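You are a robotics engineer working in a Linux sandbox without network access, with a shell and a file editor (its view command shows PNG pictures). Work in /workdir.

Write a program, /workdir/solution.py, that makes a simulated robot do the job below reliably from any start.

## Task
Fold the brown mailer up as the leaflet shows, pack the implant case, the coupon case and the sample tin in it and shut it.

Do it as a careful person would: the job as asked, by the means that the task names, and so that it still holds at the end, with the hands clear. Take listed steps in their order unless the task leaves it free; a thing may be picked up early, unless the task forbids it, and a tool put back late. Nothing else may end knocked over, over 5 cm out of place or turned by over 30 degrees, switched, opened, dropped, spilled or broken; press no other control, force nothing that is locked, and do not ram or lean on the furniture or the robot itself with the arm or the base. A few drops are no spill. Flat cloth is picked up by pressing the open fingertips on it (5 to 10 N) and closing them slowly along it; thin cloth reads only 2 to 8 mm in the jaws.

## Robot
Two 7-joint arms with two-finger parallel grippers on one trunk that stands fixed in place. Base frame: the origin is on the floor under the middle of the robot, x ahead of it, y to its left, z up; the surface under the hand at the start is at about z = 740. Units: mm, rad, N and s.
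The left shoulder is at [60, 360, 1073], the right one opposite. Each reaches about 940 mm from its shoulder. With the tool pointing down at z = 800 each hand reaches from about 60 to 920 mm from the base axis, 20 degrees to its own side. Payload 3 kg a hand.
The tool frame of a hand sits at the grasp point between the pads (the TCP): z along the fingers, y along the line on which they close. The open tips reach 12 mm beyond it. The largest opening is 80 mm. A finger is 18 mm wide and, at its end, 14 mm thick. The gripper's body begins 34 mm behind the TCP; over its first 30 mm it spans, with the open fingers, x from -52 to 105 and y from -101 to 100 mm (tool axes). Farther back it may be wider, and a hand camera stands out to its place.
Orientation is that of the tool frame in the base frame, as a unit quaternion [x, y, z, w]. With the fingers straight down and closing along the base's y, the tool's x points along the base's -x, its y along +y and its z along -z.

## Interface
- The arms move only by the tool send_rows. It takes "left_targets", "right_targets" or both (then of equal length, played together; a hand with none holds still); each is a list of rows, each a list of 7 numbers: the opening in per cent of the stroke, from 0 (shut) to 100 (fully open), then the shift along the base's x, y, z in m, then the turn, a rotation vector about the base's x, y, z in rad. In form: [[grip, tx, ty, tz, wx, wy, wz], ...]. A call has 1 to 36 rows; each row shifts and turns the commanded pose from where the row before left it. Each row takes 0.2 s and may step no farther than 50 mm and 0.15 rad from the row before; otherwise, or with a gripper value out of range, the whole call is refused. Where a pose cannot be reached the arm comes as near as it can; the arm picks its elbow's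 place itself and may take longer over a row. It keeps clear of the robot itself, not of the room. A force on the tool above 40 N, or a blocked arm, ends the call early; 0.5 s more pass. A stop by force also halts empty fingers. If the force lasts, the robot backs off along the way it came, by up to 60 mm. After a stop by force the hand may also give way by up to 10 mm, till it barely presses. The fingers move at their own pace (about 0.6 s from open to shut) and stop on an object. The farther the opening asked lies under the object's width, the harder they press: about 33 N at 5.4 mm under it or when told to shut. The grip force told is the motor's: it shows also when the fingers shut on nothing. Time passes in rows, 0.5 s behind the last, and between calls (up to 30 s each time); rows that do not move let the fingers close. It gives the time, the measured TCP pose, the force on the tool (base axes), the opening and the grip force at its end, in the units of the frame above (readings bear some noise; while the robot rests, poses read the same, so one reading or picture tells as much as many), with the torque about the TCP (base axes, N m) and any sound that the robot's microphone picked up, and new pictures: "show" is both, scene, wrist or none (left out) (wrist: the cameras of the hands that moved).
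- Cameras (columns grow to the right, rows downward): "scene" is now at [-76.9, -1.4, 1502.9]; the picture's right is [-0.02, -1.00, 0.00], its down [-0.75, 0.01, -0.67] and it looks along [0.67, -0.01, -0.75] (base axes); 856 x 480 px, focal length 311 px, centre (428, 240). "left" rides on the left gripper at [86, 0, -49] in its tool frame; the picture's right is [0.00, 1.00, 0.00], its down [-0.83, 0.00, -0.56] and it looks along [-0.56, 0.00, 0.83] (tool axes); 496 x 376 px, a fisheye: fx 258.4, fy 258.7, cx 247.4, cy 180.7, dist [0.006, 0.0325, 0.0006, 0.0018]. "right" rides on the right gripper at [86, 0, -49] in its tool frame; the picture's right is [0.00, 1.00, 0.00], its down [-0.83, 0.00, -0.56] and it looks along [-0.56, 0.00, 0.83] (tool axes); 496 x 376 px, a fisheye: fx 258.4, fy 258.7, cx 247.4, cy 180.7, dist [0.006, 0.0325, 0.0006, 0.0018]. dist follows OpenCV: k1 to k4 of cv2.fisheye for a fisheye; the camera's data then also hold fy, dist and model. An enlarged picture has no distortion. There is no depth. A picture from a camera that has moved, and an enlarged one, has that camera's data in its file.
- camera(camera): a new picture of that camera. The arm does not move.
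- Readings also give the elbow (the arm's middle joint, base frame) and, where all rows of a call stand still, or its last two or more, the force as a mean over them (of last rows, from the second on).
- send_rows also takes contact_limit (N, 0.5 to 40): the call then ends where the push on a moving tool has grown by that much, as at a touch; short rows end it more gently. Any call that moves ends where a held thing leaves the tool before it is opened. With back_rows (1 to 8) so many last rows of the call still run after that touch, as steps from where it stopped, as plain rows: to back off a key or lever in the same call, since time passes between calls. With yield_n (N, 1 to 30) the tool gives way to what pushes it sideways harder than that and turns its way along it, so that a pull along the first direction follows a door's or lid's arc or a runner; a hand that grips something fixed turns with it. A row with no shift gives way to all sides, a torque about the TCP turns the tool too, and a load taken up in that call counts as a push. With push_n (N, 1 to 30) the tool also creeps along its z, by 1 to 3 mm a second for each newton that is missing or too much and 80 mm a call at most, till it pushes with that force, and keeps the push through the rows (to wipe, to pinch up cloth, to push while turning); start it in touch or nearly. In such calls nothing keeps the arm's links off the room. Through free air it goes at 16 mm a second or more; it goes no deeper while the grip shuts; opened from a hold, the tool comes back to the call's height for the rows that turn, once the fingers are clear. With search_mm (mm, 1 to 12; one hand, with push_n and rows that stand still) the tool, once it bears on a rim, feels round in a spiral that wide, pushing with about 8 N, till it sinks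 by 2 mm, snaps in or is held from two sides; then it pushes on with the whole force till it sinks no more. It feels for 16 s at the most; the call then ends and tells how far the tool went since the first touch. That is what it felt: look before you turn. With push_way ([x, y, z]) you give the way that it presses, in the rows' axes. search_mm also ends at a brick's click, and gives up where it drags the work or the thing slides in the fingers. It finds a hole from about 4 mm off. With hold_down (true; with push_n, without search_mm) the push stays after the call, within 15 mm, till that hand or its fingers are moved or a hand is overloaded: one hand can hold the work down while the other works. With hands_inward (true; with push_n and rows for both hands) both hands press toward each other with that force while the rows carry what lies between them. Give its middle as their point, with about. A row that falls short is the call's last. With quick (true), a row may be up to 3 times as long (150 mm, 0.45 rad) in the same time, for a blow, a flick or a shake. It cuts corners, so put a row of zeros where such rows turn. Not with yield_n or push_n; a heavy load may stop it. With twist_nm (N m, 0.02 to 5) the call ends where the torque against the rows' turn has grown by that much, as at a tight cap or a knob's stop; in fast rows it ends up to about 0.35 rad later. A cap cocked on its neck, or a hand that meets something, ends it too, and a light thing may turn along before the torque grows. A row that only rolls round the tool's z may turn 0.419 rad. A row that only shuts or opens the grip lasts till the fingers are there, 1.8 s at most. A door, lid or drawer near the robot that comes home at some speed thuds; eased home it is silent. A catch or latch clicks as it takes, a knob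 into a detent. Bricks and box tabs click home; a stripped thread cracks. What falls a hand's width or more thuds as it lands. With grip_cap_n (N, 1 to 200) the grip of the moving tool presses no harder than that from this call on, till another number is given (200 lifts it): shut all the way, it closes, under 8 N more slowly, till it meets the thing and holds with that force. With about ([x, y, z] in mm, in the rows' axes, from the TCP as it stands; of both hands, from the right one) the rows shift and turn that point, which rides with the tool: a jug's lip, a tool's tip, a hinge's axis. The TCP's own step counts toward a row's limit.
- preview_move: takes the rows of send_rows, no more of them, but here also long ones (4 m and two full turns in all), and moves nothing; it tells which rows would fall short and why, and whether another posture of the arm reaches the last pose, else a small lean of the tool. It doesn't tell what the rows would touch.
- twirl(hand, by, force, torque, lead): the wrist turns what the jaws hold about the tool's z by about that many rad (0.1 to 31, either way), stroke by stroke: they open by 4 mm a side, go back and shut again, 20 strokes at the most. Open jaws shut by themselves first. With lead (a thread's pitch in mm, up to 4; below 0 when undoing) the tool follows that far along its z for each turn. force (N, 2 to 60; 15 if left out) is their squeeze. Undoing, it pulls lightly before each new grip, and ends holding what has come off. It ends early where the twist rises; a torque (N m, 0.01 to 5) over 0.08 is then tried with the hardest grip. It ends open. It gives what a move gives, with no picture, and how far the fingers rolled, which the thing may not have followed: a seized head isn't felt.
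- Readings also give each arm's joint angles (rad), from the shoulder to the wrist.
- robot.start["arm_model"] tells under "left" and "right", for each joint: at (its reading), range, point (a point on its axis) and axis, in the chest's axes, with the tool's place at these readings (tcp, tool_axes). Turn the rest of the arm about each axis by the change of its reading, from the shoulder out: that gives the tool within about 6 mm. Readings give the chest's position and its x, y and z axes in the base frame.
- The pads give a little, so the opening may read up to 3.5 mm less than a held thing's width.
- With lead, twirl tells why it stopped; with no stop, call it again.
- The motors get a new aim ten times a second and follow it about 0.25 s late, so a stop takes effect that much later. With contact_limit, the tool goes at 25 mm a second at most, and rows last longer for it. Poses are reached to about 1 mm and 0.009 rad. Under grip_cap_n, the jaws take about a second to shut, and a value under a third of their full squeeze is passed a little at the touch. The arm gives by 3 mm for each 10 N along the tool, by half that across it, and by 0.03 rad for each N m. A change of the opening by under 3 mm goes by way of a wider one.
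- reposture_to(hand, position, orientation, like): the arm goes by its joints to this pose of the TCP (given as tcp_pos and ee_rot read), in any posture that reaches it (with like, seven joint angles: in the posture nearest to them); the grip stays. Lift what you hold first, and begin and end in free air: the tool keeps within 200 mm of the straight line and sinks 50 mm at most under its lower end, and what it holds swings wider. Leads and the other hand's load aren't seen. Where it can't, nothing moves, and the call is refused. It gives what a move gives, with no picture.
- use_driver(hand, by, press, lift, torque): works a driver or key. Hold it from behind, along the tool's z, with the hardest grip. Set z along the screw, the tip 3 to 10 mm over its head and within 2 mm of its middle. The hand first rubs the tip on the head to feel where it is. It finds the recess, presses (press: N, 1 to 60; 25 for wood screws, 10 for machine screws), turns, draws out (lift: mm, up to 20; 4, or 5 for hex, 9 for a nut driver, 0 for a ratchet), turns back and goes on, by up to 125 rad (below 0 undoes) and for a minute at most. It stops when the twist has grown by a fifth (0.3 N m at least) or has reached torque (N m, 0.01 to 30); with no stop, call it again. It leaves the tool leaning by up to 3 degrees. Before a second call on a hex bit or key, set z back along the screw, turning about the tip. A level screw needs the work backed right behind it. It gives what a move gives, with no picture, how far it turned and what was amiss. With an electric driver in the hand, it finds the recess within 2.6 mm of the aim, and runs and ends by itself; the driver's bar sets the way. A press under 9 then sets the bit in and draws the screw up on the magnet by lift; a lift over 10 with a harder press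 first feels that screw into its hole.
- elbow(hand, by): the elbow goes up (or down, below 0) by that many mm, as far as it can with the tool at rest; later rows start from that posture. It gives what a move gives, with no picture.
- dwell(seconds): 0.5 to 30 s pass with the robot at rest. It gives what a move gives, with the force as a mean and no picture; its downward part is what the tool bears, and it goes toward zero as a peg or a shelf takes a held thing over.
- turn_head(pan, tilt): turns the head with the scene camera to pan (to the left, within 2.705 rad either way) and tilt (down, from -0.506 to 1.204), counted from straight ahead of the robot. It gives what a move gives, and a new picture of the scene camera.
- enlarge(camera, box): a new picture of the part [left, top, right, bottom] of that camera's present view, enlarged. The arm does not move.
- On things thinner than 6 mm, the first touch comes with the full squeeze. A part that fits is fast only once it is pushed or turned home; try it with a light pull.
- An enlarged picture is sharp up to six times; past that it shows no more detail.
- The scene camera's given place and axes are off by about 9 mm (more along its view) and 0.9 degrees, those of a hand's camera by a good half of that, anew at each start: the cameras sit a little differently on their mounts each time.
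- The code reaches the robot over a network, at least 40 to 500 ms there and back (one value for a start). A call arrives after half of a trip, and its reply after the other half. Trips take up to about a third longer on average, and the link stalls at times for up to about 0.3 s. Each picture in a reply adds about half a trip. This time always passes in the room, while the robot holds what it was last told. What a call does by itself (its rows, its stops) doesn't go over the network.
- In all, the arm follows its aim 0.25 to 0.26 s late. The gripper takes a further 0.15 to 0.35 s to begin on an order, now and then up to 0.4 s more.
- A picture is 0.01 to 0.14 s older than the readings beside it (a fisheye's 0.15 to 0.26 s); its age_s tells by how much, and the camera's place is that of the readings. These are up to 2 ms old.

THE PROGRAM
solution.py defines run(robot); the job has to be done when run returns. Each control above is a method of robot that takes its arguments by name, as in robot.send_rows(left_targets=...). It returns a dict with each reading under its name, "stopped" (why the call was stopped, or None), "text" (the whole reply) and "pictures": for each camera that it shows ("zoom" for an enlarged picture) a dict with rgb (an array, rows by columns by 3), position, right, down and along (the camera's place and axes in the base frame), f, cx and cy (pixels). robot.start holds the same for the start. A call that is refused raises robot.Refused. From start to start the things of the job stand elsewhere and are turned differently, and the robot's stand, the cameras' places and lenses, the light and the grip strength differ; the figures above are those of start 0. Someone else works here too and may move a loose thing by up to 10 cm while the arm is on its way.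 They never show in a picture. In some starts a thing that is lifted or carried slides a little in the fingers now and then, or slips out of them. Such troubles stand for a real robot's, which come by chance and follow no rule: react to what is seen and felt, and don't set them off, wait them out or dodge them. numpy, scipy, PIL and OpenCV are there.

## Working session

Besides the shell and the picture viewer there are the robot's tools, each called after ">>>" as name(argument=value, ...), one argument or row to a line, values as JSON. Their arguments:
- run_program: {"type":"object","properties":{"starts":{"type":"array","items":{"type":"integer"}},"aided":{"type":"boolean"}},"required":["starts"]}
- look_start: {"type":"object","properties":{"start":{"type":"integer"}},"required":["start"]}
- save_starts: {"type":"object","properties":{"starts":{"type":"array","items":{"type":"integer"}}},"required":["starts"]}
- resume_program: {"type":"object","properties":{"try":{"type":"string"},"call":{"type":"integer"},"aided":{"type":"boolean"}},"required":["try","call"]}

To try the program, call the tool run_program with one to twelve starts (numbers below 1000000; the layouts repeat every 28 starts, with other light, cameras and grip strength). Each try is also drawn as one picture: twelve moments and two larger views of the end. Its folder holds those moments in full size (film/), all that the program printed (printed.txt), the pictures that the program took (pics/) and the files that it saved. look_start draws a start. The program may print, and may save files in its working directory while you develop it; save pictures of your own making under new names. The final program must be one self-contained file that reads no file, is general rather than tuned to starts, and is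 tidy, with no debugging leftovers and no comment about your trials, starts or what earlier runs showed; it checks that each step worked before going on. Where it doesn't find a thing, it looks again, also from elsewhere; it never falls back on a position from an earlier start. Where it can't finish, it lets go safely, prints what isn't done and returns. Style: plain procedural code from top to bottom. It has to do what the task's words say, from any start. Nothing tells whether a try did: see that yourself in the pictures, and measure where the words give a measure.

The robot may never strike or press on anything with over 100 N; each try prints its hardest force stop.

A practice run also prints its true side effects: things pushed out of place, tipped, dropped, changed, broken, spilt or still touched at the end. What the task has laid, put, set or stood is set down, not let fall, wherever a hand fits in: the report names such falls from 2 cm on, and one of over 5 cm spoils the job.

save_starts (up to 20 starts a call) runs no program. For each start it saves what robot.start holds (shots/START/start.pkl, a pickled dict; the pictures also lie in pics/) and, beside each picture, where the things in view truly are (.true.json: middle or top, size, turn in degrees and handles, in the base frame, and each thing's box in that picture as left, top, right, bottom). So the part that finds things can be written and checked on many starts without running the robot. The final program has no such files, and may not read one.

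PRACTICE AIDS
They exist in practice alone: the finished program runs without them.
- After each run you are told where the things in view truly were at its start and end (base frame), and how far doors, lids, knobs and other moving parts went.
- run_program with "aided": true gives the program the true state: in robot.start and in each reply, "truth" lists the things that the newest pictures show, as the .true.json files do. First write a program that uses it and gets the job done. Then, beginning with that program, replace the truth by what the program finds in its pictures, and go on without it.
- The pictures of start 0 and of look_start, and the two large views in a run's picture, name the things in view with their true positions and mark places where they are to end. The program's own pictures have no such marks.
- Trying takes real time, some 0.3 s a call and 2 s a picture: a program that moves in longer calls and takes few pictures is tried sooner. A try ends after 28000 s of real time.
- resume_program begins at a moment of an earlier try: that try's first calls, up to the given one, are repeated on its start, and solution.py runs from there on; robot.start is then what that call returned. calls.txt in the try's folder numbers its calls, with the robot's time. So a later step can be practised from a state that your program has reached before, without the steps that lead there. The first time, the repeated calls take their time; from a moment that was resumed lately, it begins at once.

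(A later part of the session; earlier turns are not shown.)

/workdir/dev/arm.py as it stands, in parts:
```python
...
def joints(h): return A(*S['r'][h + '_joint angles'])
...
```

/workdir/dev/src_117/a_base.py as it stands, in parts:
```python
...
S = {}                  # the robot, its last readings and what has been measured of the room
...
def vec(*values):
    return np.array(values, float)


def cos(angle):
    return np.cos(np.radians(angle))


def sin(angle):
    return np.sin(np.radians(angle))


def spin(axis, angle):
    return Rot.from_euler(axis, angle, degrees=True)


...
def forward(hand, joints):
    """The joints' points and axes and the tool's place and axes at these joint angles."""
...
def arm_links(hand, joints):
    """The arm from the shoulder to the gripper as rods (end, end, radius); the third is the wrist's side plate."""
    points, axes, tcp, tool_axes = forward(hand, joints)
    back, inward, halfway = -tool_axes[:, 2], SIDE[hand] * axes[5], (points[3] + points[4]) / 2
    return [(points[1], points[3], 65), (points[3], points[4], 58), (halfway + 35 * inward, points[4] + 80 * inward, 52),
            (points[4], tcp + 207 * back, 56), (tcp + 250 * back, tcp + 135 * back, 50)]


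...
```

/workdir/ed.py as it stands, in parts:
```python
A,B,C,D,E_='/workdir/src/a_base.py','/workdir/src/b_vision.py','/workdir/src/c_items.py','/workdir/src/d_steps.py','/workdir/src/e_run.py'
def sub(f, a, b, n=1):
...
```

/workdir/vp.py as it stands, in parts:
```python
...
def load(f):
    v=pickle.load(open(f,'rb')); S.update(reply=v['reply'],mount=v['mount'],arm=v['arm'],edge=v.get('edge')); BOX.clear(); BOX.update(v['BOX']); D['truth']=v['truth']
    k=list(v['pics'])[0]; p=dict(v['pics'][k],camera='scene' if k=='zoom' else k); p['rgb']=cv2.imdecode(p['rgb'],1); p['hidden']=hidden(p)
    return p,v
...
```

```bash
cd /workdir && for s in 21 22 48 42; do echo "### $s"; grep -n -i "passed its limit\|TROUBLE\|== step" runs/119_start$s/log.txt | cut -c1-300 | grep -B1 -i "limit\|TROUBLE"; done; echo; ./lg 119_start21 21 | head -40
```

```text
### 21
483:== step 21 shut the lid call 381 real 680
487:#384 t=776 pinch_lid:1278  |l [-157.2  179.8  154.8] F[ 0.5 -0.4 -0.2] w79.6 |r [405.6 -66.  247. ] F[-0.4 -0.5  0.6] w60.2 > ['stopped in row 7 (left hand): the force on the tool passed its limit at 40 N (the readings are from after the stop); the commanded pose is now the mea']
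488:  !! TROUBLE a move was stopped (stopped in row 7 (left hand): the force on the tool passed its limit at 40 N (the readings are from after the stop); the commanded pose is now the measured one)
### 22
19:== step 2 slide the blank to the table's edge call 14 real 21
146:#107 t=222 push_blank:1146  |l [-129.1  -79.7    0.2] F[-0.2 -0.7 -0.4] w0.0 |r [178.3  69.4   1.4] F[-0.4  0.2 -0.3] w0.0 > ['stopped in row 11 (left hand): the force on the tool passed its limit at 40 N (the readings are from after the stop); the commanded pose is now the me']
### 48
434:== step 15 lock the right wall call 346 real 595
444:#356 t=733 roll_side_wall:1437  |l [-86.7   0.4  75.7] F[0.1 0.6 1.2] w47.4 |r [75.5  0.7 53.2] F[ 0.2  1.1 -0.6] w37.6 > ['stopped in row 5 (left hand): the force on the tool passed its limit at 40 N (the readings are from after the stop); the commanded pose is now the mea']
### 42
228:== step 13 start the right wall call 184 real 350
256:  !! TROUBLE the right wall has not begun to rise

== step 21 shut the lid call 381 real 680
 share 0.80/351 at 497 5 -90 err u-0.7 v-0.7 yaw0.2 eFL=89/90 eBL=89/91 oL=90/90 tL=94/94 iL=85/85 eFR=89/82 wR=-0/-4 oR=90/90 tR=94/94 iR=85/85
#384 pinch_lid:1278 |l [-157.2 179.8 154.8] F[0.5 -0.4 -0.2] w79.6 |r [405.6 -66. 247. ] F[-0.4 -0.5 0.6] w60.2 > ['stopped in row 7 (left hand): the force on the tool passed its limit at 40 N (the re
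 !! TROUBLE a move was stopped (stopped in row 7 (left hand): the force on the tool passed its limit at 40 N (the readings are from after the stop); the commanded pose is now the measured one)
 share 0.77/357 at 497 5 -90 err u-0.7 v-0.6 yaw0.2 eFL=89/90 eBL=89/92 oL=90/90 tL=94/94 iL=85/85 eFR=89/82 wR=-0/-4 oR=90/90 tR=94/94 iR=85/85
 share 0.77/358 at 497 5 -90 err u-0.8 v-0.7 yaw0.2 eFL=89/90 eBL=89/92 oL=90/90 tL=94/94 iL=85/85 eFR=89/82 wR=-0/-7 oR=90/90 tR=94/94 iR=85/85
#390 pinch_lid:1278 |l [-67.2 133.7 117.2] F[0. -0.2 0.7] w79.6 |r [405.3 -65.8 246.9] F[-0.1 0.5 -0.3] w60.2
#391 pinch_lid:1279 |l [-67.3 133.8 117.7] F[0.7 -1. 1.6] w2.9 |r [405.4 -65.8 246.9] F[-0.4 -0.8 -0.6] w60.2
#392 fold_wings:1600 |l [-67.5 55.7 160.5] F[1. -0.7 17.4] w2.9 |r [405.5 -66.2 247.1] F[-0.1 0.3 -0.1] w60.2
#393 reposture_to REFUSED it found no way there; nothing moved
#395 stroke_wing:1580 |l [-67.6 55.9 160.4] F[-0.2 -0.9 16.7] w2.9 |r [120.2 115.4 130. ] F[0.3 0.1 -0.1] w55.6
#396 stroke_wing:1581 |l [-67.6 55.8 160.3] F[-0.4 -0.9 16.8] w2.9 |r [79.1 56.2 131. ] F[3.3 0.1 -0.1] w55.4
#397 fold_wings:1604 |l [-67.6 56.6 160.1] F[-0.4 -0.3 15.8] w2.9 |r [57.5 53.5 130.2] F[1.3 0.1 -0.7] w5.4
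#398 release_lid:1284 |l [-68.1 56.2 160. ] F[-0.5 -0.1 0.5] w48.2 |r [57.8 54. 130.2] F[-0.3 0.1 0.8] w5.3
#399 release_lid:1285 |l [-150.1 54.2 213.9] F[0. -0.5 -0.3] w48.2 |r [57.9 53.9 130.2] F[0.6 -1.8 0.6] w5.3
#402 stroke_wing:1580 |l [-118.8 117.9 129.9] F[0.3 0.2 -0.4] w56 |r [57.8 53.9 130.2] F[-0.9 -0.2 0.6] w5.3
#403 stroke_wing:1581 |l [-78.3 57.8 129.7] F[-2.4 0.6 1. ] w56.1 |r [58.7 53.7 130.1] F[2.2 0.2 0.5] w5.7
#404 fold_wings:1612 |l [-78. 28.2 123.9] F[-1.8 0.7 -0.1] w56.1 |r [58.8 25.1 122.9] F[-1.3 -1.1 2.1] w5.1
#405 leave_wing:1588 |l [-188.6 27.5 123.2] F[-0.6 0.3 0.4] w56.5 |r [59. 25.6 122.9] F[0.5 -0.4 1.2] w5.1
#408 bend_tuck:1635 |l [-5.9 43.4 222.9] F[-0.5 0.6 1. ] w56.5 |r [58.7 25.7 122.9] F[-0.4 0.2 1.4] w5.1
#409 bend_tuck:1636 |l [-5.7 -4.5 143.4] F[-1.4 1.6 0.9] w46.1 |r [58.1 25. 122.5] F[-0.1 -0.8 -0.2] w5
#410 tuck_in:1644 |l [-5.4 -5. 144.1] F[-0.8 -1. 1.7] w45.7 |r [58.5 25.1 122.9] F[-0.5 0.1 -0.3] w55.7
#411 leave_wing:1588 |l [-5.3 -5. 144.3] F[0.6 -1.3 2.9] w45.2 |r [167.5 27.3 124. ] F[0.2 0.2 1.4] w55.8
 share 0.93/162 at 500 6 -92 err u-0.7 v-0.8 yaw0.3 F=87/97 B=87/87 Lid=33/32 T=87/87 wL=86/87 tL=94/94 eBR=89/83 wR=103/103 oR=90/90 tR=94/94 iR=85/85
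#413 tuck_in:1647 |l [-3.8 -8.2 144.3] F[0.8 -2.6 2.4] w45.7 |r [87.5 -7.7 84.4] F[-1.1 0.3 0.8] w47.6
#414 tuck_in:1648 |l [-3.8 -8.2 144.3] F[1. -1.1 1.8] w45.7 |r [87.5 -8.3 80.8] F[-0.4 0.2 -0.2] w47.6
#415 tuck_in:1648 |l [-3.8 -8.2 144.3] F[1.1 -1.5 1. ] w45.7 |r [87.5 -8.2 80.4] F[0.4 -1. 3.3] w47.6
#416 tuck_in:1648 |l [-3.8 -8.3 144.3] F[0.7 -0.1 2.1] w45.7 |r [86.7 -8.1 80.2] F[1.3 0.2 10.8] w47.6
#417 tuck_in:1650 |l [-4.3 -13.1 94.4] F[-1.3 -2.4 5.7] w46.7 |r [86.7 -8.1 80.2] F[0. 0. 8.7] w47.5
#418 tuck_in:1652 |l [-5.2 -25.2 95.3] F[0.3 -0.5 0.1] w44.7 |r [86.5 -8.1 80.1] F[0.3 0.9 8.8] w47.5 > ['stopped in row 5 (left hand): the held thing left the tool; the commanded pose is now the meas
#419 tuck_in:1652 |l [-4.5 -33.8 78.2] F[-0.7 0.6 2.9] w45.2 |r [86.7 -8.1 80.2] F[0.8 -0.9 10.1] w47.5
#420 tuck_in:1653 |l [-4.4 -34.1 74.3] F[0.4 0.3 3.1] w45.2 |r [86.6 -8.1 80.2] F[0.3 0.7 10.1] w47.5
#421 square_front_wall:1659 |l [-29. -89.1 56.7] F[-0.1 0.8 0.4] w0 |r [86.6 -8.1 80.2] F[0.3 0.6 9.4] w47.7
#422 square_front_wall:1660 |l [-29.3 -76.6 57.1] F[-0.2 -0.4 -0.3] w0 |r [86.6 -8.1 80.2] F[2. -0.6 9.8] w47.7
#423 square_front_wall:1661 |l [-29.4 -62.3 57.2] F[-0.1 -2. -1.2] w0 |r [86.8 -7.8 80.1] F[-0.6 -0.3 10.1] w47.7
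#424 square_front_wall:1662 |l [-29.9 -87.5 57.3] F[-0.5 0.3 0.7] w0 |r [86.7 -7.7 80.1] F[0.1 1.9 10.4] w47.7
 share 0.96/210 at 503 5 -93 err u-0.7 v-0.1 yaw0.4 eFL=90/90 eBL=90/92 wL=89/90 oL=90/90 tL=94/94 iL=85/85 eFR=90/83 eBR=90/84 oR=90/90 tR=94/94 iR=85/85
#434 lid_is_down:1669 |l [-229.3 0.3 104.3] F[1.4 -0. 0.2] w79.7 |r [408.8 -49. 247.4] F[1. 0.5 0.3] w47.4
```

```bash
cd /workdir && ls runs/119_start21 | head -30; ls runs/119_start21/film; grep -n "^#38[0-9] \|^#39[0-1] " runs/119_start21/joints.txt; sed -n 380,392p runs/119_start21/calls.txt | cut -c1-300; grep -n "^#38[0-9] " runs/119_start21/log.txt | cut -c1-400
```

```text
calls.txt
film
film.png
joints.txt
log.txt
pics
printed.txt
solution.py
state_01.pkl
state_02.pkl
state_03.pkl
state_04.pkl
state_05.pkl
state_06.pkl
state_07.pkl
state_08.pkl
state_09.pkl
state_10.pkl
state_11.pkl
state_12.pkl
state_13.pkl
state_14.pkl
state_15.pkl
state_16.pkl
state_17.pkl
state_18.pkl
state_19.pkl
state_20.pkl
state_21.pkl
view_003.pkl
00_0s.png
01_33s.png
02_72s.png
03_114s.png
04_163s.png
05_230s.png
06_286s.png
07_402s.png
08_559s.png
09_690s.png
10_814s.png
11_920s.png
335:#380 rise room 265 L [31, -31, -38, 155, -24, 53, 12] R [-12, 24, 53, 112, -23, 55, 53]
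336:#381 rest room 575 L [31, -31, -38, 155, -24, 53, 12] R [31, -32, -38, 155, -24, 53, 12]
337:#383 pinch_lid room 590 L [-16, 51, 26, 72, 38, 99, -62] R [31, -32, -38, 155, -24, 53, 12]
338:#384 pinch_lid room 590 L [-14, 58, 25, 70, 36, 95, -66] R [31, -32, -38, 155, -24, 53, 12]
339:#385 rise room 590 L [-16, 51, 27, 72, 37, 98, -62] R [31, -32, -38, 155, -24, 53, 12]
340:#386 rest room 575 L [31, -32, -38, 155, -24, 53, 12] R [31, -32, -38, 155, -24, 53, 12]
341:#389 pinch_lid room 590 L [-16, 52, 26, 71, 38, 99, -61] R [31, -32, -38, 155, -24, 53, 12]
342:#390 pinch_lid room 572 L [-10, 56, 27, 83, 39, 82, -68] R [31, -32, -38, 155, -24, 53, 12]
343:#391 pinch_lid room 573 L [-10, 56, 27, 82, 39, 83, -68] R [31, -32, -38, 155, -24, 53, 12]
380 766.3 s send_rows
381 769.9 s reposture_to
382 770.0 s enlarge
383 773.6 s reposture_to
384 775.8 s send_rows
385 777.1 s send_rows
386 780.4 s reposture_to
387 780.5 s enlarge
388 780.8 s enlarge
389 784.3 s reposture_to
390 790.3 s send_rows
391 792.5 s send_rows
392 796.4 s send_rows
480:#380 t=766 rise:403  |l [-394.4  -67.6  247.5] F[ 0.8 -0.9 -0.1] w64.0 |r [  1.3  42.8 226.4] F[ 0.6  0.3 -0.6] w60.2
481:#381 t=770 rest:474 repost |l [-394.3  -67.6  247.6] F[ 0.9 -0.6  0.1] w64.0 |r [405.5 -66.  246.9] F[ 0.2 -0.6  0.8] w60.2
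484:#382 t=770 look:705 enlarg 
486:#383 t=774 pinch_lid:1278 repost |l [-156.9  180.   235.4] F[-0.2 -0.6 -0.6] w64.0 |r [405.4 -65.7 247. ] F[ 0.6  0.8 -0.2] w60.2
487:#384 t=776 pinch_lid:1278  |l [-157.2  179.8  154.8] F[ 0.5 -0.4 -0.2] w79.6 |r [405.6 -66.  247. ] F[-0.4 -0.5  0.6] w60.2 > ['stopped in row 7 (left hand): the force on the tool passed its limit at 40 N (the readings are from after the stop); the commanded pose is now the mea']
489:#385 t=777 rise:403  |l [-157.7  179.1  234.3] F[0.3 0.3 0.4] w79.6 |r [405.4 -65.6 246.9] F[-0.3 -0.   0.6] w60.2
490:#386 t=780 rest:474 repost |l [-393.9  -67.9  247.8] F[ 0.1 -0.2 -0.4] w79.6 |r [405.4 -65.8 246.9] F[-0.2  0.1  0.6] w60.2
491:#387 t=780 look:705 enlarg 
493:#388 t=780 look:705 enlarg 
495:#389 t=784 pinch_lid:1278 repost |l [-157.2  180.4  235.3] F[-0.2 -0.5  0.7] w79.6 |r [405.2 -65.6 247. ] F[ 0.2  0.1 -0.2] w60.2
```

View /workdir/runs/119_start21/film.png

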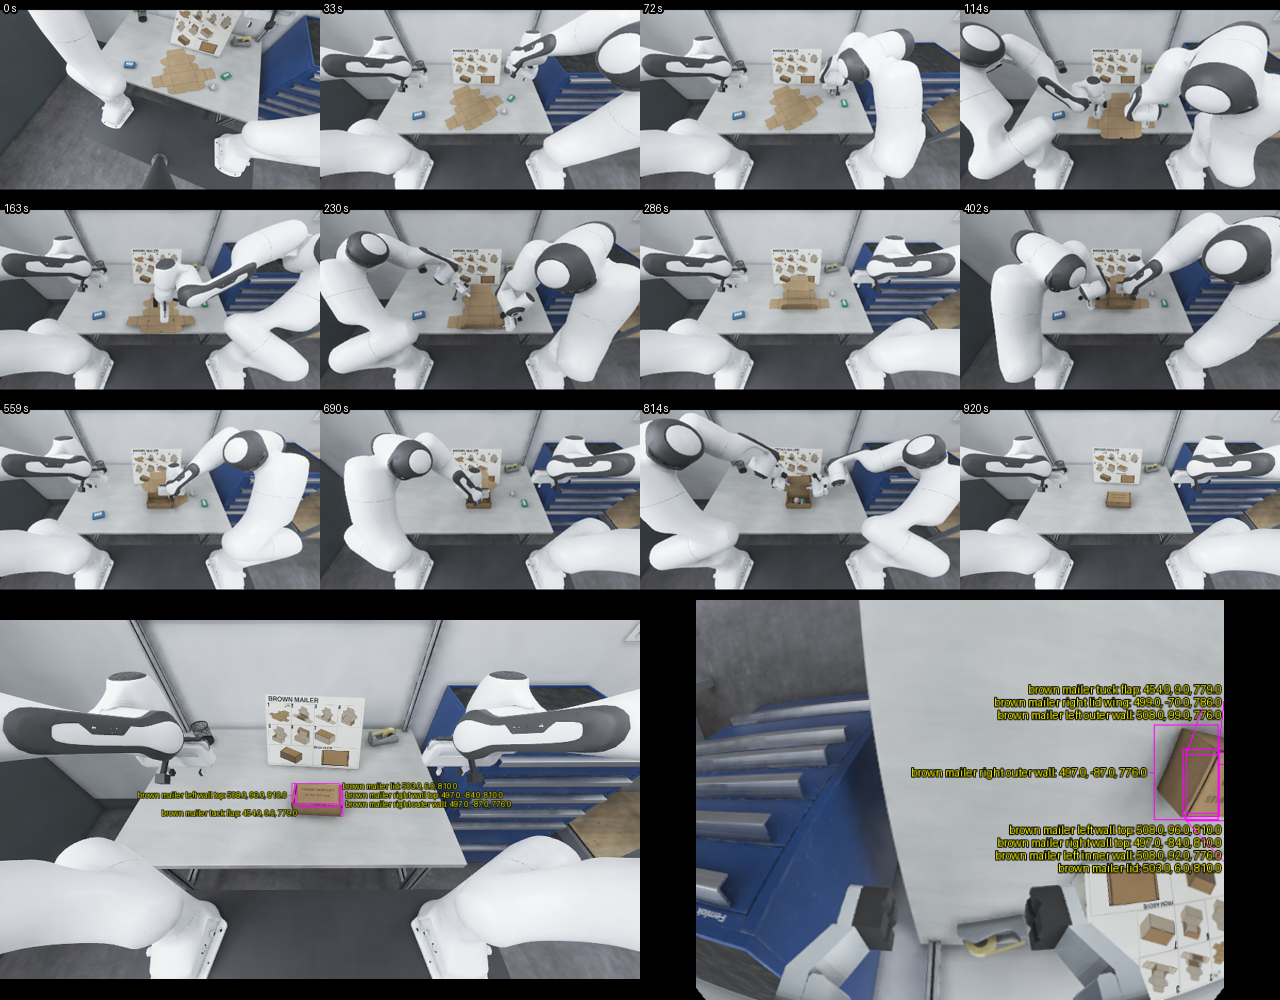

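```bash
cd /workdir && python3 - <<'E'
import pickle,glob,json
for f in sorted(glob.glob('runs/119_start21/view_*.pkl'))[:3]:
    d=pickle.load(open(f,'rb'))
    for t in d['truth']:
        if 'mailer' not in t['name'] and 'case' not in t['name'] and 'tin' not in t['name']: print(f,t)
seen={}
for f in sorted(glob.glob('runs/1[01]*_start*/view_003.pkl')):
    s=int(f.split('start')[1].split('/')[0])%28
    if s in seen: continue
    d=pickle.load(open(f,'rb'))
    for t in d['truth']:
        if t['name']=='leaflet': seen[s]=(t['centre'],t['yaw'],t.get('size'),t['tilt'])
for s in sorted(seen): print(s,seen[s])
E
grep -n "^#107\|^#10[4-9]" runs/119_start22/log.txt | cut -c1-330; grep -n "^#35[2-9]" runs/119_start48/log.txt | cut -c1-250; ./lg 119_start42 13 14 | head -30
```

```text
143:#104 t=210 <genexpr>:1139  |l [-148.7  -67.7    1. ] F[ 0.2  0.5 -0.4] w0.0 |r [148.8  69.7   0.7] F[-0.2 -0.1 -0.4] w0.0
144:#105 t=215 push_blank:1146  |l [-104.   -83.6    1.5] F[ 0.9 -0.5  0.2] w0.0 |r [182.9  74.1   1.1] F[ 0.2  0.1 -0.1] w0.0
145:#106 t=219 push_blank:1146  |l [-108.1  -86.1    2. ] F[-0.1  0.8  0.1] w0.0 |r [178.7  71.6   1.4] F[-0.   0.1  0.6] w0.0
146:#107 t=222 push_blank:1146  |l [-129.1  -79.7    0.2] F[-0.2 -0.7 -0.4] w0.0 |r [178.3  69.4   1.4] F[-0.4  0.2 -0.3] w0.0 > ['stopped in row 11 (left hand): the force on the tool passed its limit at 40 N (the readings are from after the stop); the commanded pose is now the me']
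147:#108 t=223 push_blank:1154  |l [-150.1  -72.9   11. ] F[-0.2 -0.2 -0.8] w0.0 |r [165.6  71.3  13.6] F[ 0.2 -1.8  0.4] w0.0
148:#109 t=225 push_blank:1157  |l [-160.4   16.3   31.4] F[-0.3 -0.4 -0.6] w0.0 |r [165.5  71.3  13.5] F[-0.9  0.3  0.6] w0.0
440:#352 t=722 stand_side_wall:1421  |l [-86.    0.3  75.4] F[-0.3 -2.4 10.2] w47.2 |r [262.9   0.9  51. ] F[0.2 0.3 0.4] w51.9
441:#353 t=726 stand_side_wall:1422  |l [-86.2   0.5  75.4] F[-0.4 -1.5  8.6] w47.2 |r [130.7  -0.1 127.1] F[-0.3 -0.6  0.4] w51.8
442:#354 t=730 roll_side_wall:1434  |l [-86.5   0.4  75.4] F[-0.5 -0.5  9.8] w47.2 |r [78.4 -0.4 66.4] F[-0.4  0.1  1.7] w51.5
443:#355 t=732 roll_side_wall:1436  |l [-86.5   0.4  75.4] F[ 0.4 -1.3  9.3] w47.2 |r [74.2 -0.8 65.3] F[-0.7 -0.   1.7] w43.7
444:#356 t=733 roll_side_wall:1437  |l [-86.7   0.4  75.7] F[0.1 0.6 1.2] w47.4 |r [75.5  0.7 53.2] F[ 0.2  1.1 -0.6] w37.6 > ['stopped in row 5 (left hand): the force on the tool passed its limit at 40 N (the readings are from after the stop); the c
445:#357 t=735 roll_side_wall:1437  |l [-86.8   0.2  75.5] F[ 0.4 -0.4  2.4] w47.4 |r [75.2  0.8 54.3] F[-0.3  0.7  1.5] w40.8
446:#358 t=736 roll_side_wall:1437  |l [-86.8   0.1  75.5] F[ 0.2 -2.6 10.4] w47.4 |r [75.2  0.8 54.3] F[0.3 0.8 1.6] w40.8
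447:#359 t=738 roll_side_wall:1437  |l [-86.8   0.2  75.4] F[-0.1 -3.1  9.7] w47.5 |r [81.1  0.1 33.2] F[-2.1  0.4  1.7] w29.7
== step 13 start the right wall call 184 real 350
 share 0.87/416 at 505 -4 -90 err u-0.7 v0.7 yaw0.3 eFL=99/97 eBL=71/71 oL=36/37 eFR=94/97 eBR=69/69
 item implant case [548.6 447.5 3. ] [548, 445, 749] -176 0
 item coupon case [674.6 -371.6 111. ] [675, -370, 748] -68 0
 item sample tin [691. -260.7 28.8] [691, -259, 749] 29 0
#192 pinch_front:1312 |l [-62.2 -44.2 28.3] F[0.3 0.3 0.2] w72.4 |r [396.7 -73.2 247.3] F[-0.6 0.4 0.6] w27.5
#193 pinch_front:1313 |l [-61.6 -52.1 27.9] F[0.2 -0.2 0.4] w2.9 |r [396.7 -73.2 247.3] F[0.7 0.2 0.4] w27.5
#195 start_side_wall:1397 |l [-61.6 -52.1 27.9] F[-0.9 -0.7 -0.1] w2.9 |r [210.6 1.1 145.7] F[-0.5 0.2 -0.2] w80
#196 start_side_wall:1398 |l [-67.2 -51.8 34. ] F[-0.3 -0. 0.1] w3.1 |r [210.8 1. 145.8] F[-0.3 -0.2 0.5] w80
#197 start_side_wall:1399 |l [-67.1 -51.9 34.1] F[-0.7 0.7 0.4] w2.7 |r [209.9 -0.6 36.7] F[-1.1 0.4 -0.2] w80
#198 start_side_wall:1400 |l [-66.9 -51.9 34.1] F[-0.4 -0.8 0.1] w2.7 |r [188.4 0.4 41.3] F[-0.2 -0.3 1. ] w80
#199 start_side_wall:1401 |l [-61.7 -51. 29.3] F[-0.6 -0.3 2.3] w2.7 |r [161.2 -1.3 85.7] F[0.1 -0.4 0.2] w80
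#200 start_side_wall:1402 |l [-61.9 -50.9 29. ] F[-0.2 0.3 3. ] w2.7 |r [90.8 -1.6 124.5] F[-0.4 0.1 -0.2] w29.8
#201 start_side_wall:1403 |l [-61.9 -50.9 29. ] F[-0.5 -0.8 1.3] w2.7 |r [189.6 -1.4 68.8] F[-0.5 -0.3 0.3] w29.8
 share 0.89/230 at 506 -6 -90 err u-1 v0.4 yaw0.2 F=90/98 B=56/56 eFL=99/97 eBL=71/71 oL=35/37 eFR=94/97 eBR=69/70
 !! the right wall has not begun to rise
 !! TROUBLE the right wall has not begun to rise
 share 0.88/415 at 506 -6 -90 err u-0.6 v0.3 yaw0.3 eFL=99/97 eBL=71/71 oL=35/36 eFR=94/97 eBR=69/69
 share 0.87/415 at 506 -6 -90 err u-0.6 v0.2 yaw0.3 eFL=99/97 eBL=71/71 oL=35/36 eFR=94/97 eBR=69/69
 item implant case [548.6 447.5 3. ] [548, 445, 749] -176 0
 item coupon case [674.6 -371.6 112. ] [675, -370, 748] -68 0
 item sample tin [690.7 -260.8 28.6] [691, -259, 749] 29 0
#214 pinch_front:1312 |l [-63.2 -44.9 27.8] F[-0.1 -0.7 1.1] w71.7 |r [394.8 -73.9 247.8] F[1.1 0.1 0. ] w29.8
#215 pinch_front:1313 |l [-61.8 -50.9 28.3] F[0.5 0.6 0.7] w2.7 |r [394.8 -73.8 247.8] F[0.4 0.2 -0.1] w29.8
#217 start_side_wall:1397 |l [-61.8 -51. 28.3] F[0.5 -0.2 0.5] w2.7 |r [207.3 0.6 145.8] F[1.2 -0.5 0.3] w79.9
#218 start_side_wall:1398 |l [-67. -50.4 32.9] F[1.2 0.4 1.3] w2.7 |r [207.2 0.4 145.9] F[0.3 0.7 0.2] w79.9
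#219 start_side_wall:1399 |l [-67. -50.4 33.1] F[-0. 0.6 -0.1] w2.7 |r [208.4 0.8 35. ] F[0.4 0. -0.8] w79.9
#220 start_side_wall:1400 |l [-67.1 -50.5 33. ] F[0.2 0.6 0.1] w2.7 |r [185.7 0.7 38.8] F[0.6 0.5 0. ] w79.9
#221 start_side_wall:1401 |l [-61.3 -51.2 28.1] F[-1. 0.6 1. ] w2.7 |r [159.2 0.4 82.4] F[0.4 0.4 0.2] w79.9
#222 start_side_wall:1402 |l [-61.6 -51.3 28.3] F[-0.9 -0.3 -0.1] w2.6 |r [90. -0.5 123. ] F[1.2 -0.6 0.1] w30.5
```

```bash
cd /workdir && ls; ls shots | tr '\n' ' '; python3 - <<'E'
import pickle,glob,json
seen={}
for f in sorted(glob.glob('runs/11[5-9]*_start*/view_*.pkl')):
    s=int(f.split('start')[1].split('/')[0])%28
    if s in seen: continue
    d=pickle.load(open(f,'rb'))
    for t in d['truth']:
        if t['name']=='leaflet': seen[s]=t
for f in glob.glob('shots/*/pics/*.true.json'):
    s=int(f.split('/')[1].replace('start',''))%28
    T=json.load(open(f))
    T=T if isinstance(T,list) else T.get('things',T)
    for t in T:
        if t['name']=='leaflet' and s not in seen: seen[s]=t
for s in sorted(seen): print(s,seen[s])
E
```

```text
dev
ed.py
last.sh
lg
mk
mk.py
mk.sh
mont.py
pics
rect.py
runs
shots
show.py
sm
solution.py
src
start0
vp.py
0 1 10 11 12 13 2 3 4 5 6 7 8 9 1 {'name': 'leaflet', 'centre': [837.0, -48.0, 873.0], 'size': [420.0, 193.0, 265.0], 'yaw': -101.0, 'tilt': 0, 'foot_top_z': [740.0, 1005.0]}
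8 {'name': 'leaflet', 'centre': [906.0, -31.0, 873.0], 'size': [420.0, 193.0, 265.0], 'yaw': -103.0, 'tilt': 0, 'foot_top_z': [740.0, 1005.0], 'box': [361, 59, 495, 170]}
20 {'name': 'leaflet', 'centre': [821.0, 30.0, 873.0], 'size': [420.0, 193.0, 265.0], 'yaw': -89.0, 'tilt': 0, 'foot_top_z': [740.0, 1005.0]}
22 {'name': 'leaflet', 'centre': [859.0, 53.0, 873.0], 'size': [420.0, 193.0, 265.0], 'yaw': -94.0, 'tilt': 0, 'foot_top_z': [740.0, 1005.0]}
```

>>> save_starts(
  starts=[14,15,16,17,18,19,20,21,22,23],
)

```text
shots/14: start.pkl, pics/000_scene.true.json, pics/000_right.true.json, pics/000_left.true.json
shots/15: start.pkl, pics/000_scene.true.json, pics/000_right.true.json, pics/000_left.true.json
shots/16: start.pkl, pics/000_scene.true.json, pics/000_right.true.json, pics/000_left.true.json
shots/17: start.pkl, pics/000_scene.true.json, pics/000_right.true.json, pics/000_left.true.json
shots/18: start.pkl, pics/000_scene.true.json, pics/000_right.true.json, pics/000_left.true.json
shots/19: start.pkl, pics/000_scene.true.json, pics/000_right.true.json, pics/000_left.true.json
shots/20: start.pkl, pics/000_scene.true.json, pics/000_right.true.json, pics/000_left.true.json
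shots/21: start.pkl, pics/000_scene.true.json, pics/000_right.true.json, pics/000_left.true.json
shots/22: start.pkl, pics/000_scene.true.json, pics/000_right.true.json, pics/000_left.true.json
shots/23: start.pkl, pics/000_scene.true.json, pics/000_right.true.json, pics/000_left.true.json
```

```bash
cd /workdir && python3 - <<'E'
import pickle,glob,json,os
seen={}; edge={}; first={}
for f in sorted(glob.glob('runs/*_start*/state_0[23].pkl')):
    s=int(f.split('start')[1].split('/')[0])%28
    try: edge[s]=pickle.load(open(f,'rb'))['S']['edge']
    except Exception as e: pass
for f in glob.glob('shots/*/pics/*.true.json'):
    s=int(f.split('/')[1].replace('start',''))%28
    T=json.load(open(f))
    T=T if isinstance(T,list) else T.get('things',T)
    for t in T:
        if t['name']=='leaflet': seen[s]=t
        if t['name']=='brown mailer': first[s]=t
for f in sorted(glob.glob('runs/1[01][0-9]_start*/view_00*.pkl')):
    s=int(f.split('start')[1].split('/')[0])%28
    if s in seen: continue
    d=pickle.load(open(f,'rb'))
    for t in d['truth']:
        if t['name']=='leaflet': seen[s]=t
for s in range(24): print(s, round(edge.get(s,0)), *( (seen[s]['centre'],seen[s]['yaw'], round(seen[s]['centre'][0]-edge.get(s,0))) if s in seen else ()), first.get(s,{}).get('centre'), first.get(s,{}).get('yaw'))
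E
```

```text
0 396 [605.0, -52.0, 741.0] -137.0
1 245 [415.0, 44.0, 741.0] -87.0
2 295 [434.0, -125.0, 741.0] -68.0
3 346 [482.0, 165.0, 741.0] -117.0
4 246 [414.0, 40.0, 741.0] -64.0
5 295 [518.0, 5.0, 741.0] -32.0
6 294 [517.0, 119.0, 741.0] -36.0
7 345 [525.0, -39.0, 741.0] -118.0
8 297 [906.0, -31.0, 873.0] -103.0 609 [459.0, -10.0, 741.0] -156.0
9 245 [425.0, 162.0, 741.0] -115.0
10 246 [368.0, -82.0, 741.0] -82.0
11 345 [456.0, 42.0, 741.0] -64.0
12 296 [435.0, 159.0, 741.0] -117.0
13 345 [507.0, 42.0, 741.0] -115.0
14 445 [587.0, 42.0, 741.0] -120.0
15 346 [595.0, 55.0, 741.0] 111.0
16 295 [534.0, -100.0, 741.0] 34.0
17 0 [530.0, 46.0, 741.0] -53.0
18 0 [827.0, 106.0, 873.0] -73.0 827 [452.0, -2.0, 741.0] -113.0
19 0 [432.0, -60.0, 741.0] -104.0
20 245 [821.0, 30.0, 873.0] -89.0 576 [416.0, 60.0, 741.0] -75.0
21 246 [804.0, 25.0, 873.0] -91.0 558 [420.0, 29.0, 741.0] -59.0
22 246 [450.0, 318.0, 741.0] -134.0
23 0 [450.0, -86.0, 741.0] -129.0
```

```bash
cd /workdir && cat > dev/board.py <<'E'
import pickle,re,sys,glob,os
exec(open('src/a_base.py').read())
def board_gap(P, c, yaw):
    # distance of points to the leaning board
    R=spin('z',yaw+90)
    Q=R.inv().apply(np.atleast_2d(P)-(c[0],c[1],740))+(96.5,0,0)
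    up=vec(sin(26.8),0,cos(26.8))
    a=np.clip(Q@up,0,297); b=np.clip(Q[:,1],-210,210)
    near=a[:,None]*up+b[:,None]*vec(0,1,0)
    return np.linalg.norm(Q-near,axis=1)*np.where((Q@vec(-cos(26.8),0,sin(26.8))<0)&(abs(Q[:,1])<210)&(Q@up<297),-1,1)
def gaps(hand,q,c,yaw):
    pts,ax,tcp,T=forward(hand,q)
    body=np.array([(x,y,z) for x in (-25,25) for y in (-101,101) for z in (-34,-90)]+[(105,y,z) for y in (-21,21) for z in (-35,-70)])
    g1=board_gap(tcp+body@T.T,c,yaw).min()
    g2=min((board_gap(np.linspace(a,b,12),c,yaw)-r).min() for a,b,r in arm_links(hand,q))
    return g1,g2
def report(run,c,yaw,lim=45):
    S['arm']=pickle.load(open(f'runs/{run}/state_03.pkl','rb'))['S']['arm']
    for l in open(f'runs/{run}/joints.txt'):
        m=re.match(r'#(\d+) (\S+) room \S+ L (\[.*?\]) R (\[.*?\])',l)
        for hand,q in (('left',m[3]),('right',m[4])):
            g=gaps(hand,np.radians(eval(q)),c,yaw)
            if min(g)<lim: print(m[1],m[2],hand,'body %.0f arm %.0f'%g)
E
python3 - <<'E'
exec(open('dev/board.py').read())
report('119_start21',(804,25),-91,60)
print(); report('119_start49',(804,25),-91,40)
print(); report('119_start48',(821,30),-89,40)
E
```

```text
78 start_back_wall left body 36 arm 99
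79 start_back_wall left body 36 arm 99
80 start_back_wall left body 48 arm 110
81 start_back_wall left body 48 arm 110
82 start_back_wall left body 48 arm 110
241 lock_left_wall right body 119 arm 59
383 pinch_lid left body 9 arm 51
384 pinch_lid left body -27 arm 15
385 rise left body 8 arm 49
389 pinch_lid left body 4 arm 47
390 pinch_lid left body -7 arm -1
391 pinch_lid left body -7 arm -2
395 stroke_wing right body 43 arm 124
402 stroke_wing left body 50 arm 116

99 start_back_wall left body 36 arm 98
100 start_back_wall left body 36 arm 98
408 pinch_lid left body -2 arm 29
409 pinch_lid left body -15 arm -16
410 pinch_lid left body -15 arm -16

462 pinch_lid left body 24 arm 57
463 pinch_lid left body 14 arm 11
464 pinch_lid left body 14 arm 11
```

```bash
cd /workdir; grep -h "^     share" runs/119_start2[01]/log.txt | awk '{print $4,$5,$6}' | tr '\n' ';' | cut -c1-1500; cat src/c_items.py
```

```text
416 60 -75;416 60 -75;416 60 -75;416 60 -75;416 60 -75;399 43 -77;381 27 -79;338 -4 -86;328 -9 -89;325 -10 -89;324 -11 -90;324 -11 -90;323 -10 -90;324 -11 -89;330 -11 -90;329 -11 -90;326 -11 -89;489 0 -90;489 1 -90;489 1 -90;489 1 -90;489 0 -90;489 0 -90;488 0 -90;488 1 -90;489 1 -90;489 1 -90;489 2 -90;492 2 -91;492 1 -90;494 8 -90;494 8 -90;494 8 -90;494 8 -90;494 8 -90;494 8 -90;494 8 -90;494 8 -90;494 9 -90;494 8 -90;494 8 -90;501 11 -92;503 10 -93;420 29 -59;329 -10 -88;324 -10 -90;324 -11 -90;324 -11 -90;324 -11 -90;324 -10 -90;328 -11 -90;328 -10 -90;324 -12 -89;492 1 -90;492 1 -90;492 1 -90;492 1 -90;492 1 -90;493 0 -90;493 1 -90;493 1 -90;493 1 -90;493 1 -90;494 1 -89;494 1 -90;495 0 -90;496 5 -90;497 5 -90;497 5 -90;497 5 -90;497 5 -90;497 5 -90;497 5 -90;497 5 -90;497 5 -90;500 6 -92;503 5 -93;
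# ---------------------------------------------------------------- measuring the table and the things to pack

def find_edge(pictures):
    """The x of the table's near edge, from hand cameras that look down from over the table."""
    found = []
    for picture in pictures:
        origin, _ = mounted(picture)
        grid = ground(((origin[0] + 170) / 2, BOX['y']), ((origin[0] - 170) / 2, 260), 0)
        pixels = project(picture, grid)
        light = sample(picture['rgb'].astype(np.float32).mean(2), pixels)
        card = sample(np.float32((brownness(picture) > 0) | picture['hidden']), pixels) > 0
        spoilt = cv2.dilate(np.uint8(card | (light == 0)), np.ones((15, 15), np.uint8)) > 0
        light = cv2.GaussianBlur(light / np.percentile(light[~spoilt], 90), (0, 0), 1.5)
        ahead = np.roll(light, -5, axis=0)
        step = np.where(spoilt | (ahead < 0.8), 0, cv2.Sobel(light, cv2.CV_32F, 0, 1) / 8)
        found += list(grid[step.argmax(0), 0, 0][step.max(0) > 0.025])
    require(len(found) > 80, "the table's edge is not seen")
    found = np.array(found)
    crowd = (np.abs(found[:, None] - found) < 3).sum(1)
    return found[np.abs(found - found[crowd.argmax()]) < 3].mean()


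def item_colour(picture, name, strength):
    """The pixels that have the colour of a case, or of the red band on the tin's label."""
    red, green = tints(picture)
    if name == 'implant case':
        return (red < -0.35 * strength) & (green < -0.05 * strength)
    if name == 'coupon case':
        return (green - red > 0.28 * strength) & (green > -0.03)
    return (red > 0.12 * strength) & (red - green > 0.7 * red)


def fit_case(points, name, origin, level):
    """Fit a case to the points of its colour, laid out at the height of its top."""
    length, breadth, height = ITEMS[name]
    ways = np.c_[cos(np.arange(0, 360, 10)), sin(np.arange(0, 360, 10))]
    reach = (points @ ways.T).max(0)
    shrink = 1 - height / (origin[2] - TABLE - level + height)
    middle, best = (points.min(0) + points.max(0)) / 2, None
    for yaw in range(180):
        top = middle + spin('z', yaw).apply(block((2 - length / 2, length / 2 - 2), (2 - breadth / 2, breadth / 2 - 2), (0,)))[:, :2]
        corners = np.vstack([top, origin[:2] + (top - origin[:2]) * shrink])
        gap = reach - 2 - (corners @ ways.T).max(0)
        shift = 2 * gap @ ways / len(ways)
        error = np.hypot(np.std(gap - ways @ shift), gap.mean() / 2)
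        if best is None or error < best[0]:
            best = error, vec(*(middle + shift), yaw)
    return best


def fit_tin(points, picture, level):
    """The red band lies off the tin's middle; the print on the rest of the label shows which way."""
    middle, size, yaw = cv2.minAreaRect(points.astype(np.float32))
    if size[0] < size[1]:
        size, yaw = size[::-1], yaw + 90
    light = np.log(picture['rgb'].astype(np.float32).mean(2) + 4)
    grain = []
    for side in (-1, 1):
        patch = spin('z', yaw).apply(block(np.arange(-11, 12), side * np.arange(6, 15), (0,))) + (*middle, TABLE + level)
        patch = sample(light, project(picture, patch.reshape(23, 9, 3)))
        grain.append(np.abs(patch[:, 4:] - 2 * patch[:, 2:-2] + patch[:, :-4]).mean())
    side = 1 if grain[1] > grain[0] else -1
    error = np.hypot(size[0] - 33, size[1] - 7) / 3
    return error, vec(*(middle + side * 8.5 * vec(-sin(yaw), cos(yaw))), yaw)


def find_item(picture, name, centre=(550, 0), half=(400, 640), floor=0):
    """Where a thing lies (x, y, yaw of its length), or None. A sheen pales its colour, so a weak one counts too."""
    level = floor + ITEMS[name][2]
    grid = ground(centre, half, level)
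    for strength in (1, 0.5):
        mask = np.uint8(sample(np.float32(item_colour(picture, name, strength)), project(picture, grid)) > 0.5)
        labels = cv2.connectedComponents(cv2.dilate(mask, np.ones((7, 7), np.uint8)))[1] * mask
        fits = []
        for label, area in enumerate(np.bincount(labels.ravel())):
            if label and 110 < area < 8000:
                points = grid[labels == label][:, :2]
                fits.append(fit_tin(points, picture, level) if name == 'sample tin'
                            else fit_case(points, name, mounted(picture)[0], level))
        error, place = min(fits, key=lambda fit: fit[0], default=(99, None))
        if error < 3:
            return place
    return None


def survey():
    """Look over the working part of the table and note where the things lie. Returns those seen."""
    picture = close_up([(S['edge'], -560, TABLE), (S['edge'], 560, TABLE), (S['edge'] + 480, 0, TABLE)], 0)
    seen = {name: place for name in ITEMS if name not in S['packed'] and (place := find_item(picture, name)) is not None}
    S['items'].update(seen)
    S['survey'] = picture
    return seen


def locate(name):
    """Find a thing on the table: with the scene camera, else with each hand's camera in turn."""
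    rest_both()
    if name in survey():
        return
    for hand in sorted(SIDE, key=lambda side: SIDE[side] * S['items'].get(name, (0, 0))[1]):
        for x, y in ((170, 430), (170, 200), (380, 400), (380, 150)):
            travel(hand, pose(vec(min(S['edge'] + x, 700), -SIDE[hand] * y, TABLE + 300), DOWN))
            place = find_item(hand_view(hand), name)
            if place is not None:
                S['items'][name] = place
                return
        rest(hand)
    raise Trouble(f'the {name} is not to be seen')


# ---------------------------------------------------------------- handling the things to pack

GRIP_DEPTH = 10         # how far the fingertips reach down a thing's sides


def lean_from_shoulder(hand, name, turn):
    """How far a hand leans along and across a thing so near its shoulder that the arm would be cramped."""
    away = S['items'][name][:2] - S['arm'][hand]['points'][0][:2]
    lean = np.clip((325 - np.linalg.norm(away)) / 3.8, 0, 22)
    return spin('z', -turn).apply([*away, 0])[:2] * lean / np.linalg.norm(away)


def in_the_way(name, turn):
    """What the open fingers or the gripper's body would meet on the way down to a thing."""
    solids = {'mailer': card_points(BOX)}
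    for other, (x, y, yaw) in S['items'].items():
        if other != name and other not in S['packed']:
            top = block(np.linspace(-0.5, 0.5, 9), np.linspace(-0.5, 0.5, 7), (1,)) * ITEMS[other]
            solids[other] = spin('z', yaw).apply(top) + (x, y, TABLE)
    met = []
    for other, points in solids.items():
        x, y, z = spin('z', -turn).apply(points - (*S['items'][name][:2], TABLE)).T
        fingers = (abs(x) < 13) & (abs(y) < 60) & (z > 6)
        body = ((abs(x) < 36) & (abs(y) < 108) | (abs(x + 27) < 85) & (abs(y) < 36)) & (z > 48)
        if np.any(fingers | body):
            met.append(other)
    return met


def turn_across(hand, name):
    """The turn from DOWN in which a hand closes across a thing's breadth with the most room and the least turning."""
    place, shoulder = S['items'][name], S['arm'][hand]['points'][0][:2]
    middle = np.degrees(np.arctan2(*(place[:2] - shoulder)[::-1])) + 45
    now = (S['aim'][hand][1] * DOWN.inv()).as_euler('ZYX', degrees=True)[0]

    def cost(turn):
        ends = place[:2] + spin('z', turn).apply([(-116, 0, 0), (0, 105, 0), (0, -105, 0)])[:, :2]
        return (((turn - middle) / 130) ** 4 + abs(turn) / 300 + 0.3 * (cos(turn - now) < 0.98)
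                + max(0, 165 - distances(ends, shoulder).min()) / 15
                + abs(lean_from_shoulder(hand, name, turn)[1]) / 8 + 8 * len(in_the_way(name, turn))
                + 5 * sum(abs(turn - bad) < 40 for bad in S['bad turns']))

    turns = np.arange(0, 360, 30) if name == 'sample tin' else place[2] + vec(0, 180)
    return min((turns - middle + 180) % 360 - 180 + middle, key=cost)


def hand_for(name):
    return 'left' if S['items'][name][1] > 0 else 'right'


def hemmed_in_by(name):
    return in_the_way(name, turn_across(hand_for(name), name))


def over_item(hand, name, height):
    """The open hand with its fingertips at a height over a thing's top. Low down it leans little across the thing."""
    turn, limit = turn_across(hand, name), 8.5 + height / 4
    along, across = lean_from_shoulder(hand, name, turn)
    rotation = spin('z', turn) * spin('y', along) * spin('x', -np.clip(across, -limit, limit)) * DOWN
    return pose(vec(*S['items'][name][:2], TABLE + ITEMS[name][2] + height) - rotation.apply([0, 0, TIP]), rotation, 80)


def lies_under(hand, name, height, trusting):
    """Bring the open hand over a thing and tell whether its camera shows the thing where it was.

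    When trusting, a picture that shows no such thing leaves the scene camera's word standing.
    """
    place, over = S['items'][name], over_item(hand, name, height)
    position, rotation = measured(hand)
    near = np.linalg.norm(position - over[0]) < 130 and (rotation * over[1].inv()).magnitude() < 0.8
    if not try_move(hand, paced(20, over) if near else travel(hand, over)):
        S['bad turns'].append(turn_across(hand, name))
        return False
    seen = find_item(hand_view(hand), name, place[:2], 170)
    if seen is None:
        if not trusting and height > 40:
            locate(name)
        return trusting
    if np.linalg.norm(seen[:2] - place[:2]) < 5 + height / 6 and (name == 'sample tin' or abs(sin(seen[2] - place[2])) < 0.1):
        return True
    S['items'][name] = seen
    return False


def pick(name, needed):
    """Take a thing by its top and lift it a little. Returns the hand. The round tin gives way to a case."""
    locate(name)
    S['bad turns'] = []
    for count in range(8):
        if 'sample tin' in hemmed_in_by(name):
            set_aside('sample tin', needed)
            S['bad turns'] = []
        require('mailer' not in hemmed_in_by(name), f'the {name} lies too near the mailer')
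        hand, trusting = hand_for(name), count in (3, 6)
        rest(OTHER[hand])
        if lies_under(hand, name, 43, trusting) and lies_under(hand, name, 8, trusting):
            if not move(hand, paced(5, over_item(hand, name, -GRIP_DEPTH)), contact_limit=6)['stopped']:
                grip(hand, 0)
                if is_held(hand, name):
                    S['carrying'], S['picked turn'] = hand, turn_across(hand, name)
                    carry(name, paced(8, shifted(here(hand), z=25)))
                    return hand
                grip(hand, 80)
            try_move(hand, lifted(hand, 73))
            locate(name)
        elif tip_height(hand) < 55:
            try_move(hand, lifted(hand, 73))
    raise Trouble(f'the hand did not get hold of the {name}')


def is_held(hand, name):
    return abs(width(hand) - ITEMS[name][1] + 1) < 4


def carry(name, path):
    hand = S['carrying']
    move(hand, path)
    require(is_held(hand, name), f'the {name} is not in the fingers')


def carry_low(name, spot, turn):
    """Carry a thing just over the table to a spot, and turn it there from the way it was picked."""
    hand = S['carrying']
    position = vec(*spot[:2], S['aim'][hand][0][2])
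    turns = np.linspace(S['picked turn'], turn, 4)
    carry(name, paced(20, *(pose(position, spin('z', angle) * DOWN) for angle in turns)))


def set_down(hand, goal, play_mm=25):
    """Lower what the hand holds until it bears or the goal is reached, and let go."""
    move(hand, paced(4, goal), contact_limit=4)
    S['carrying'] = None
    grip(hand, width(hand) + play_mm, 3)


def distances(points, place):
    return np.linalg.norm(np.array(points)[:, :2] - place[:2], axis=1)


def free_spot(name, needed):
    """A bare place on the table near a thing, off the ground that is needed and away from the others."""
    picture, place = S['survey'], S['items'][name]
    light = np.log(cv2.GaussianBlur(picture['rgb'].astype(np.float32), (0, 0), 1.5) + 4)
    others = [other for key, other in S['items'].items() if key != name]
    side, radius, spots = np.sign(place[1]), np.hypot(*ITEMS[name][:2]) / 2, []
    for x, y, _ in block(np.arange(max(S['edge'] + 70, 390), 720, 20), np.arange(270, 570, 15), (0,)):
        spot, beyond = vec(x, side * y), max(0, y - 435) / 2
        patch = sample(light, project(picture, ground((x, side * (y - beyond)), (55, 55 + beyond), 0, 4)))
        roughness = max(np.abs(np.diff(patch, axis=axis)).max() for axis in (0, 1))
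        room, apart = distances(needed, spot).min() - radius, distances(others, spot).min()
        if room > 16 and apart > 90 and (roughness < 0.06 or not beyond):
            spots.append((np.linalg.norm(spot - place[:2]) + 3000 * max(0, roughness - 0.06) + max(0, 320 - y)
                          + 10 * max(0, 35 - room) + 5 * max(0, 120 - apart), *spot))
    require(spots, f'there is no free place for the {name}')
    return min(spots)[1:]


def set_aside(name, needed):
    hand = pick(name, needed)
    spot, height = free_spot(name, needed), TABLE + ITEMS[name][2] - GRIP_DEPTH + TIP
    carry_low(name, spot, 0)
    carry(name, [pose(vec(*spot, height + 10), DOWN)])
    set_down(hand, pose(vec(*spot, height - 1), DOWN))
    S['items'][name] = vec(*spot, 0)
    rest(hand)
    survey()


def make_room(needed):
    """Set aside each thing that lies on the ground marked by these points."""
    survey()
    for _ in range(6):
        names = [name for name, place in S['items'].items()
                 if distances(needed, place).min() < np.hypot(*ITEMS[name][:2]) / 2 + 12]
        if not names:
            return
        set_aside(max(names, key=lambda name: abs(S['items'][name][1])), needed)
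    raise Trouble('things still lie in the way')
```

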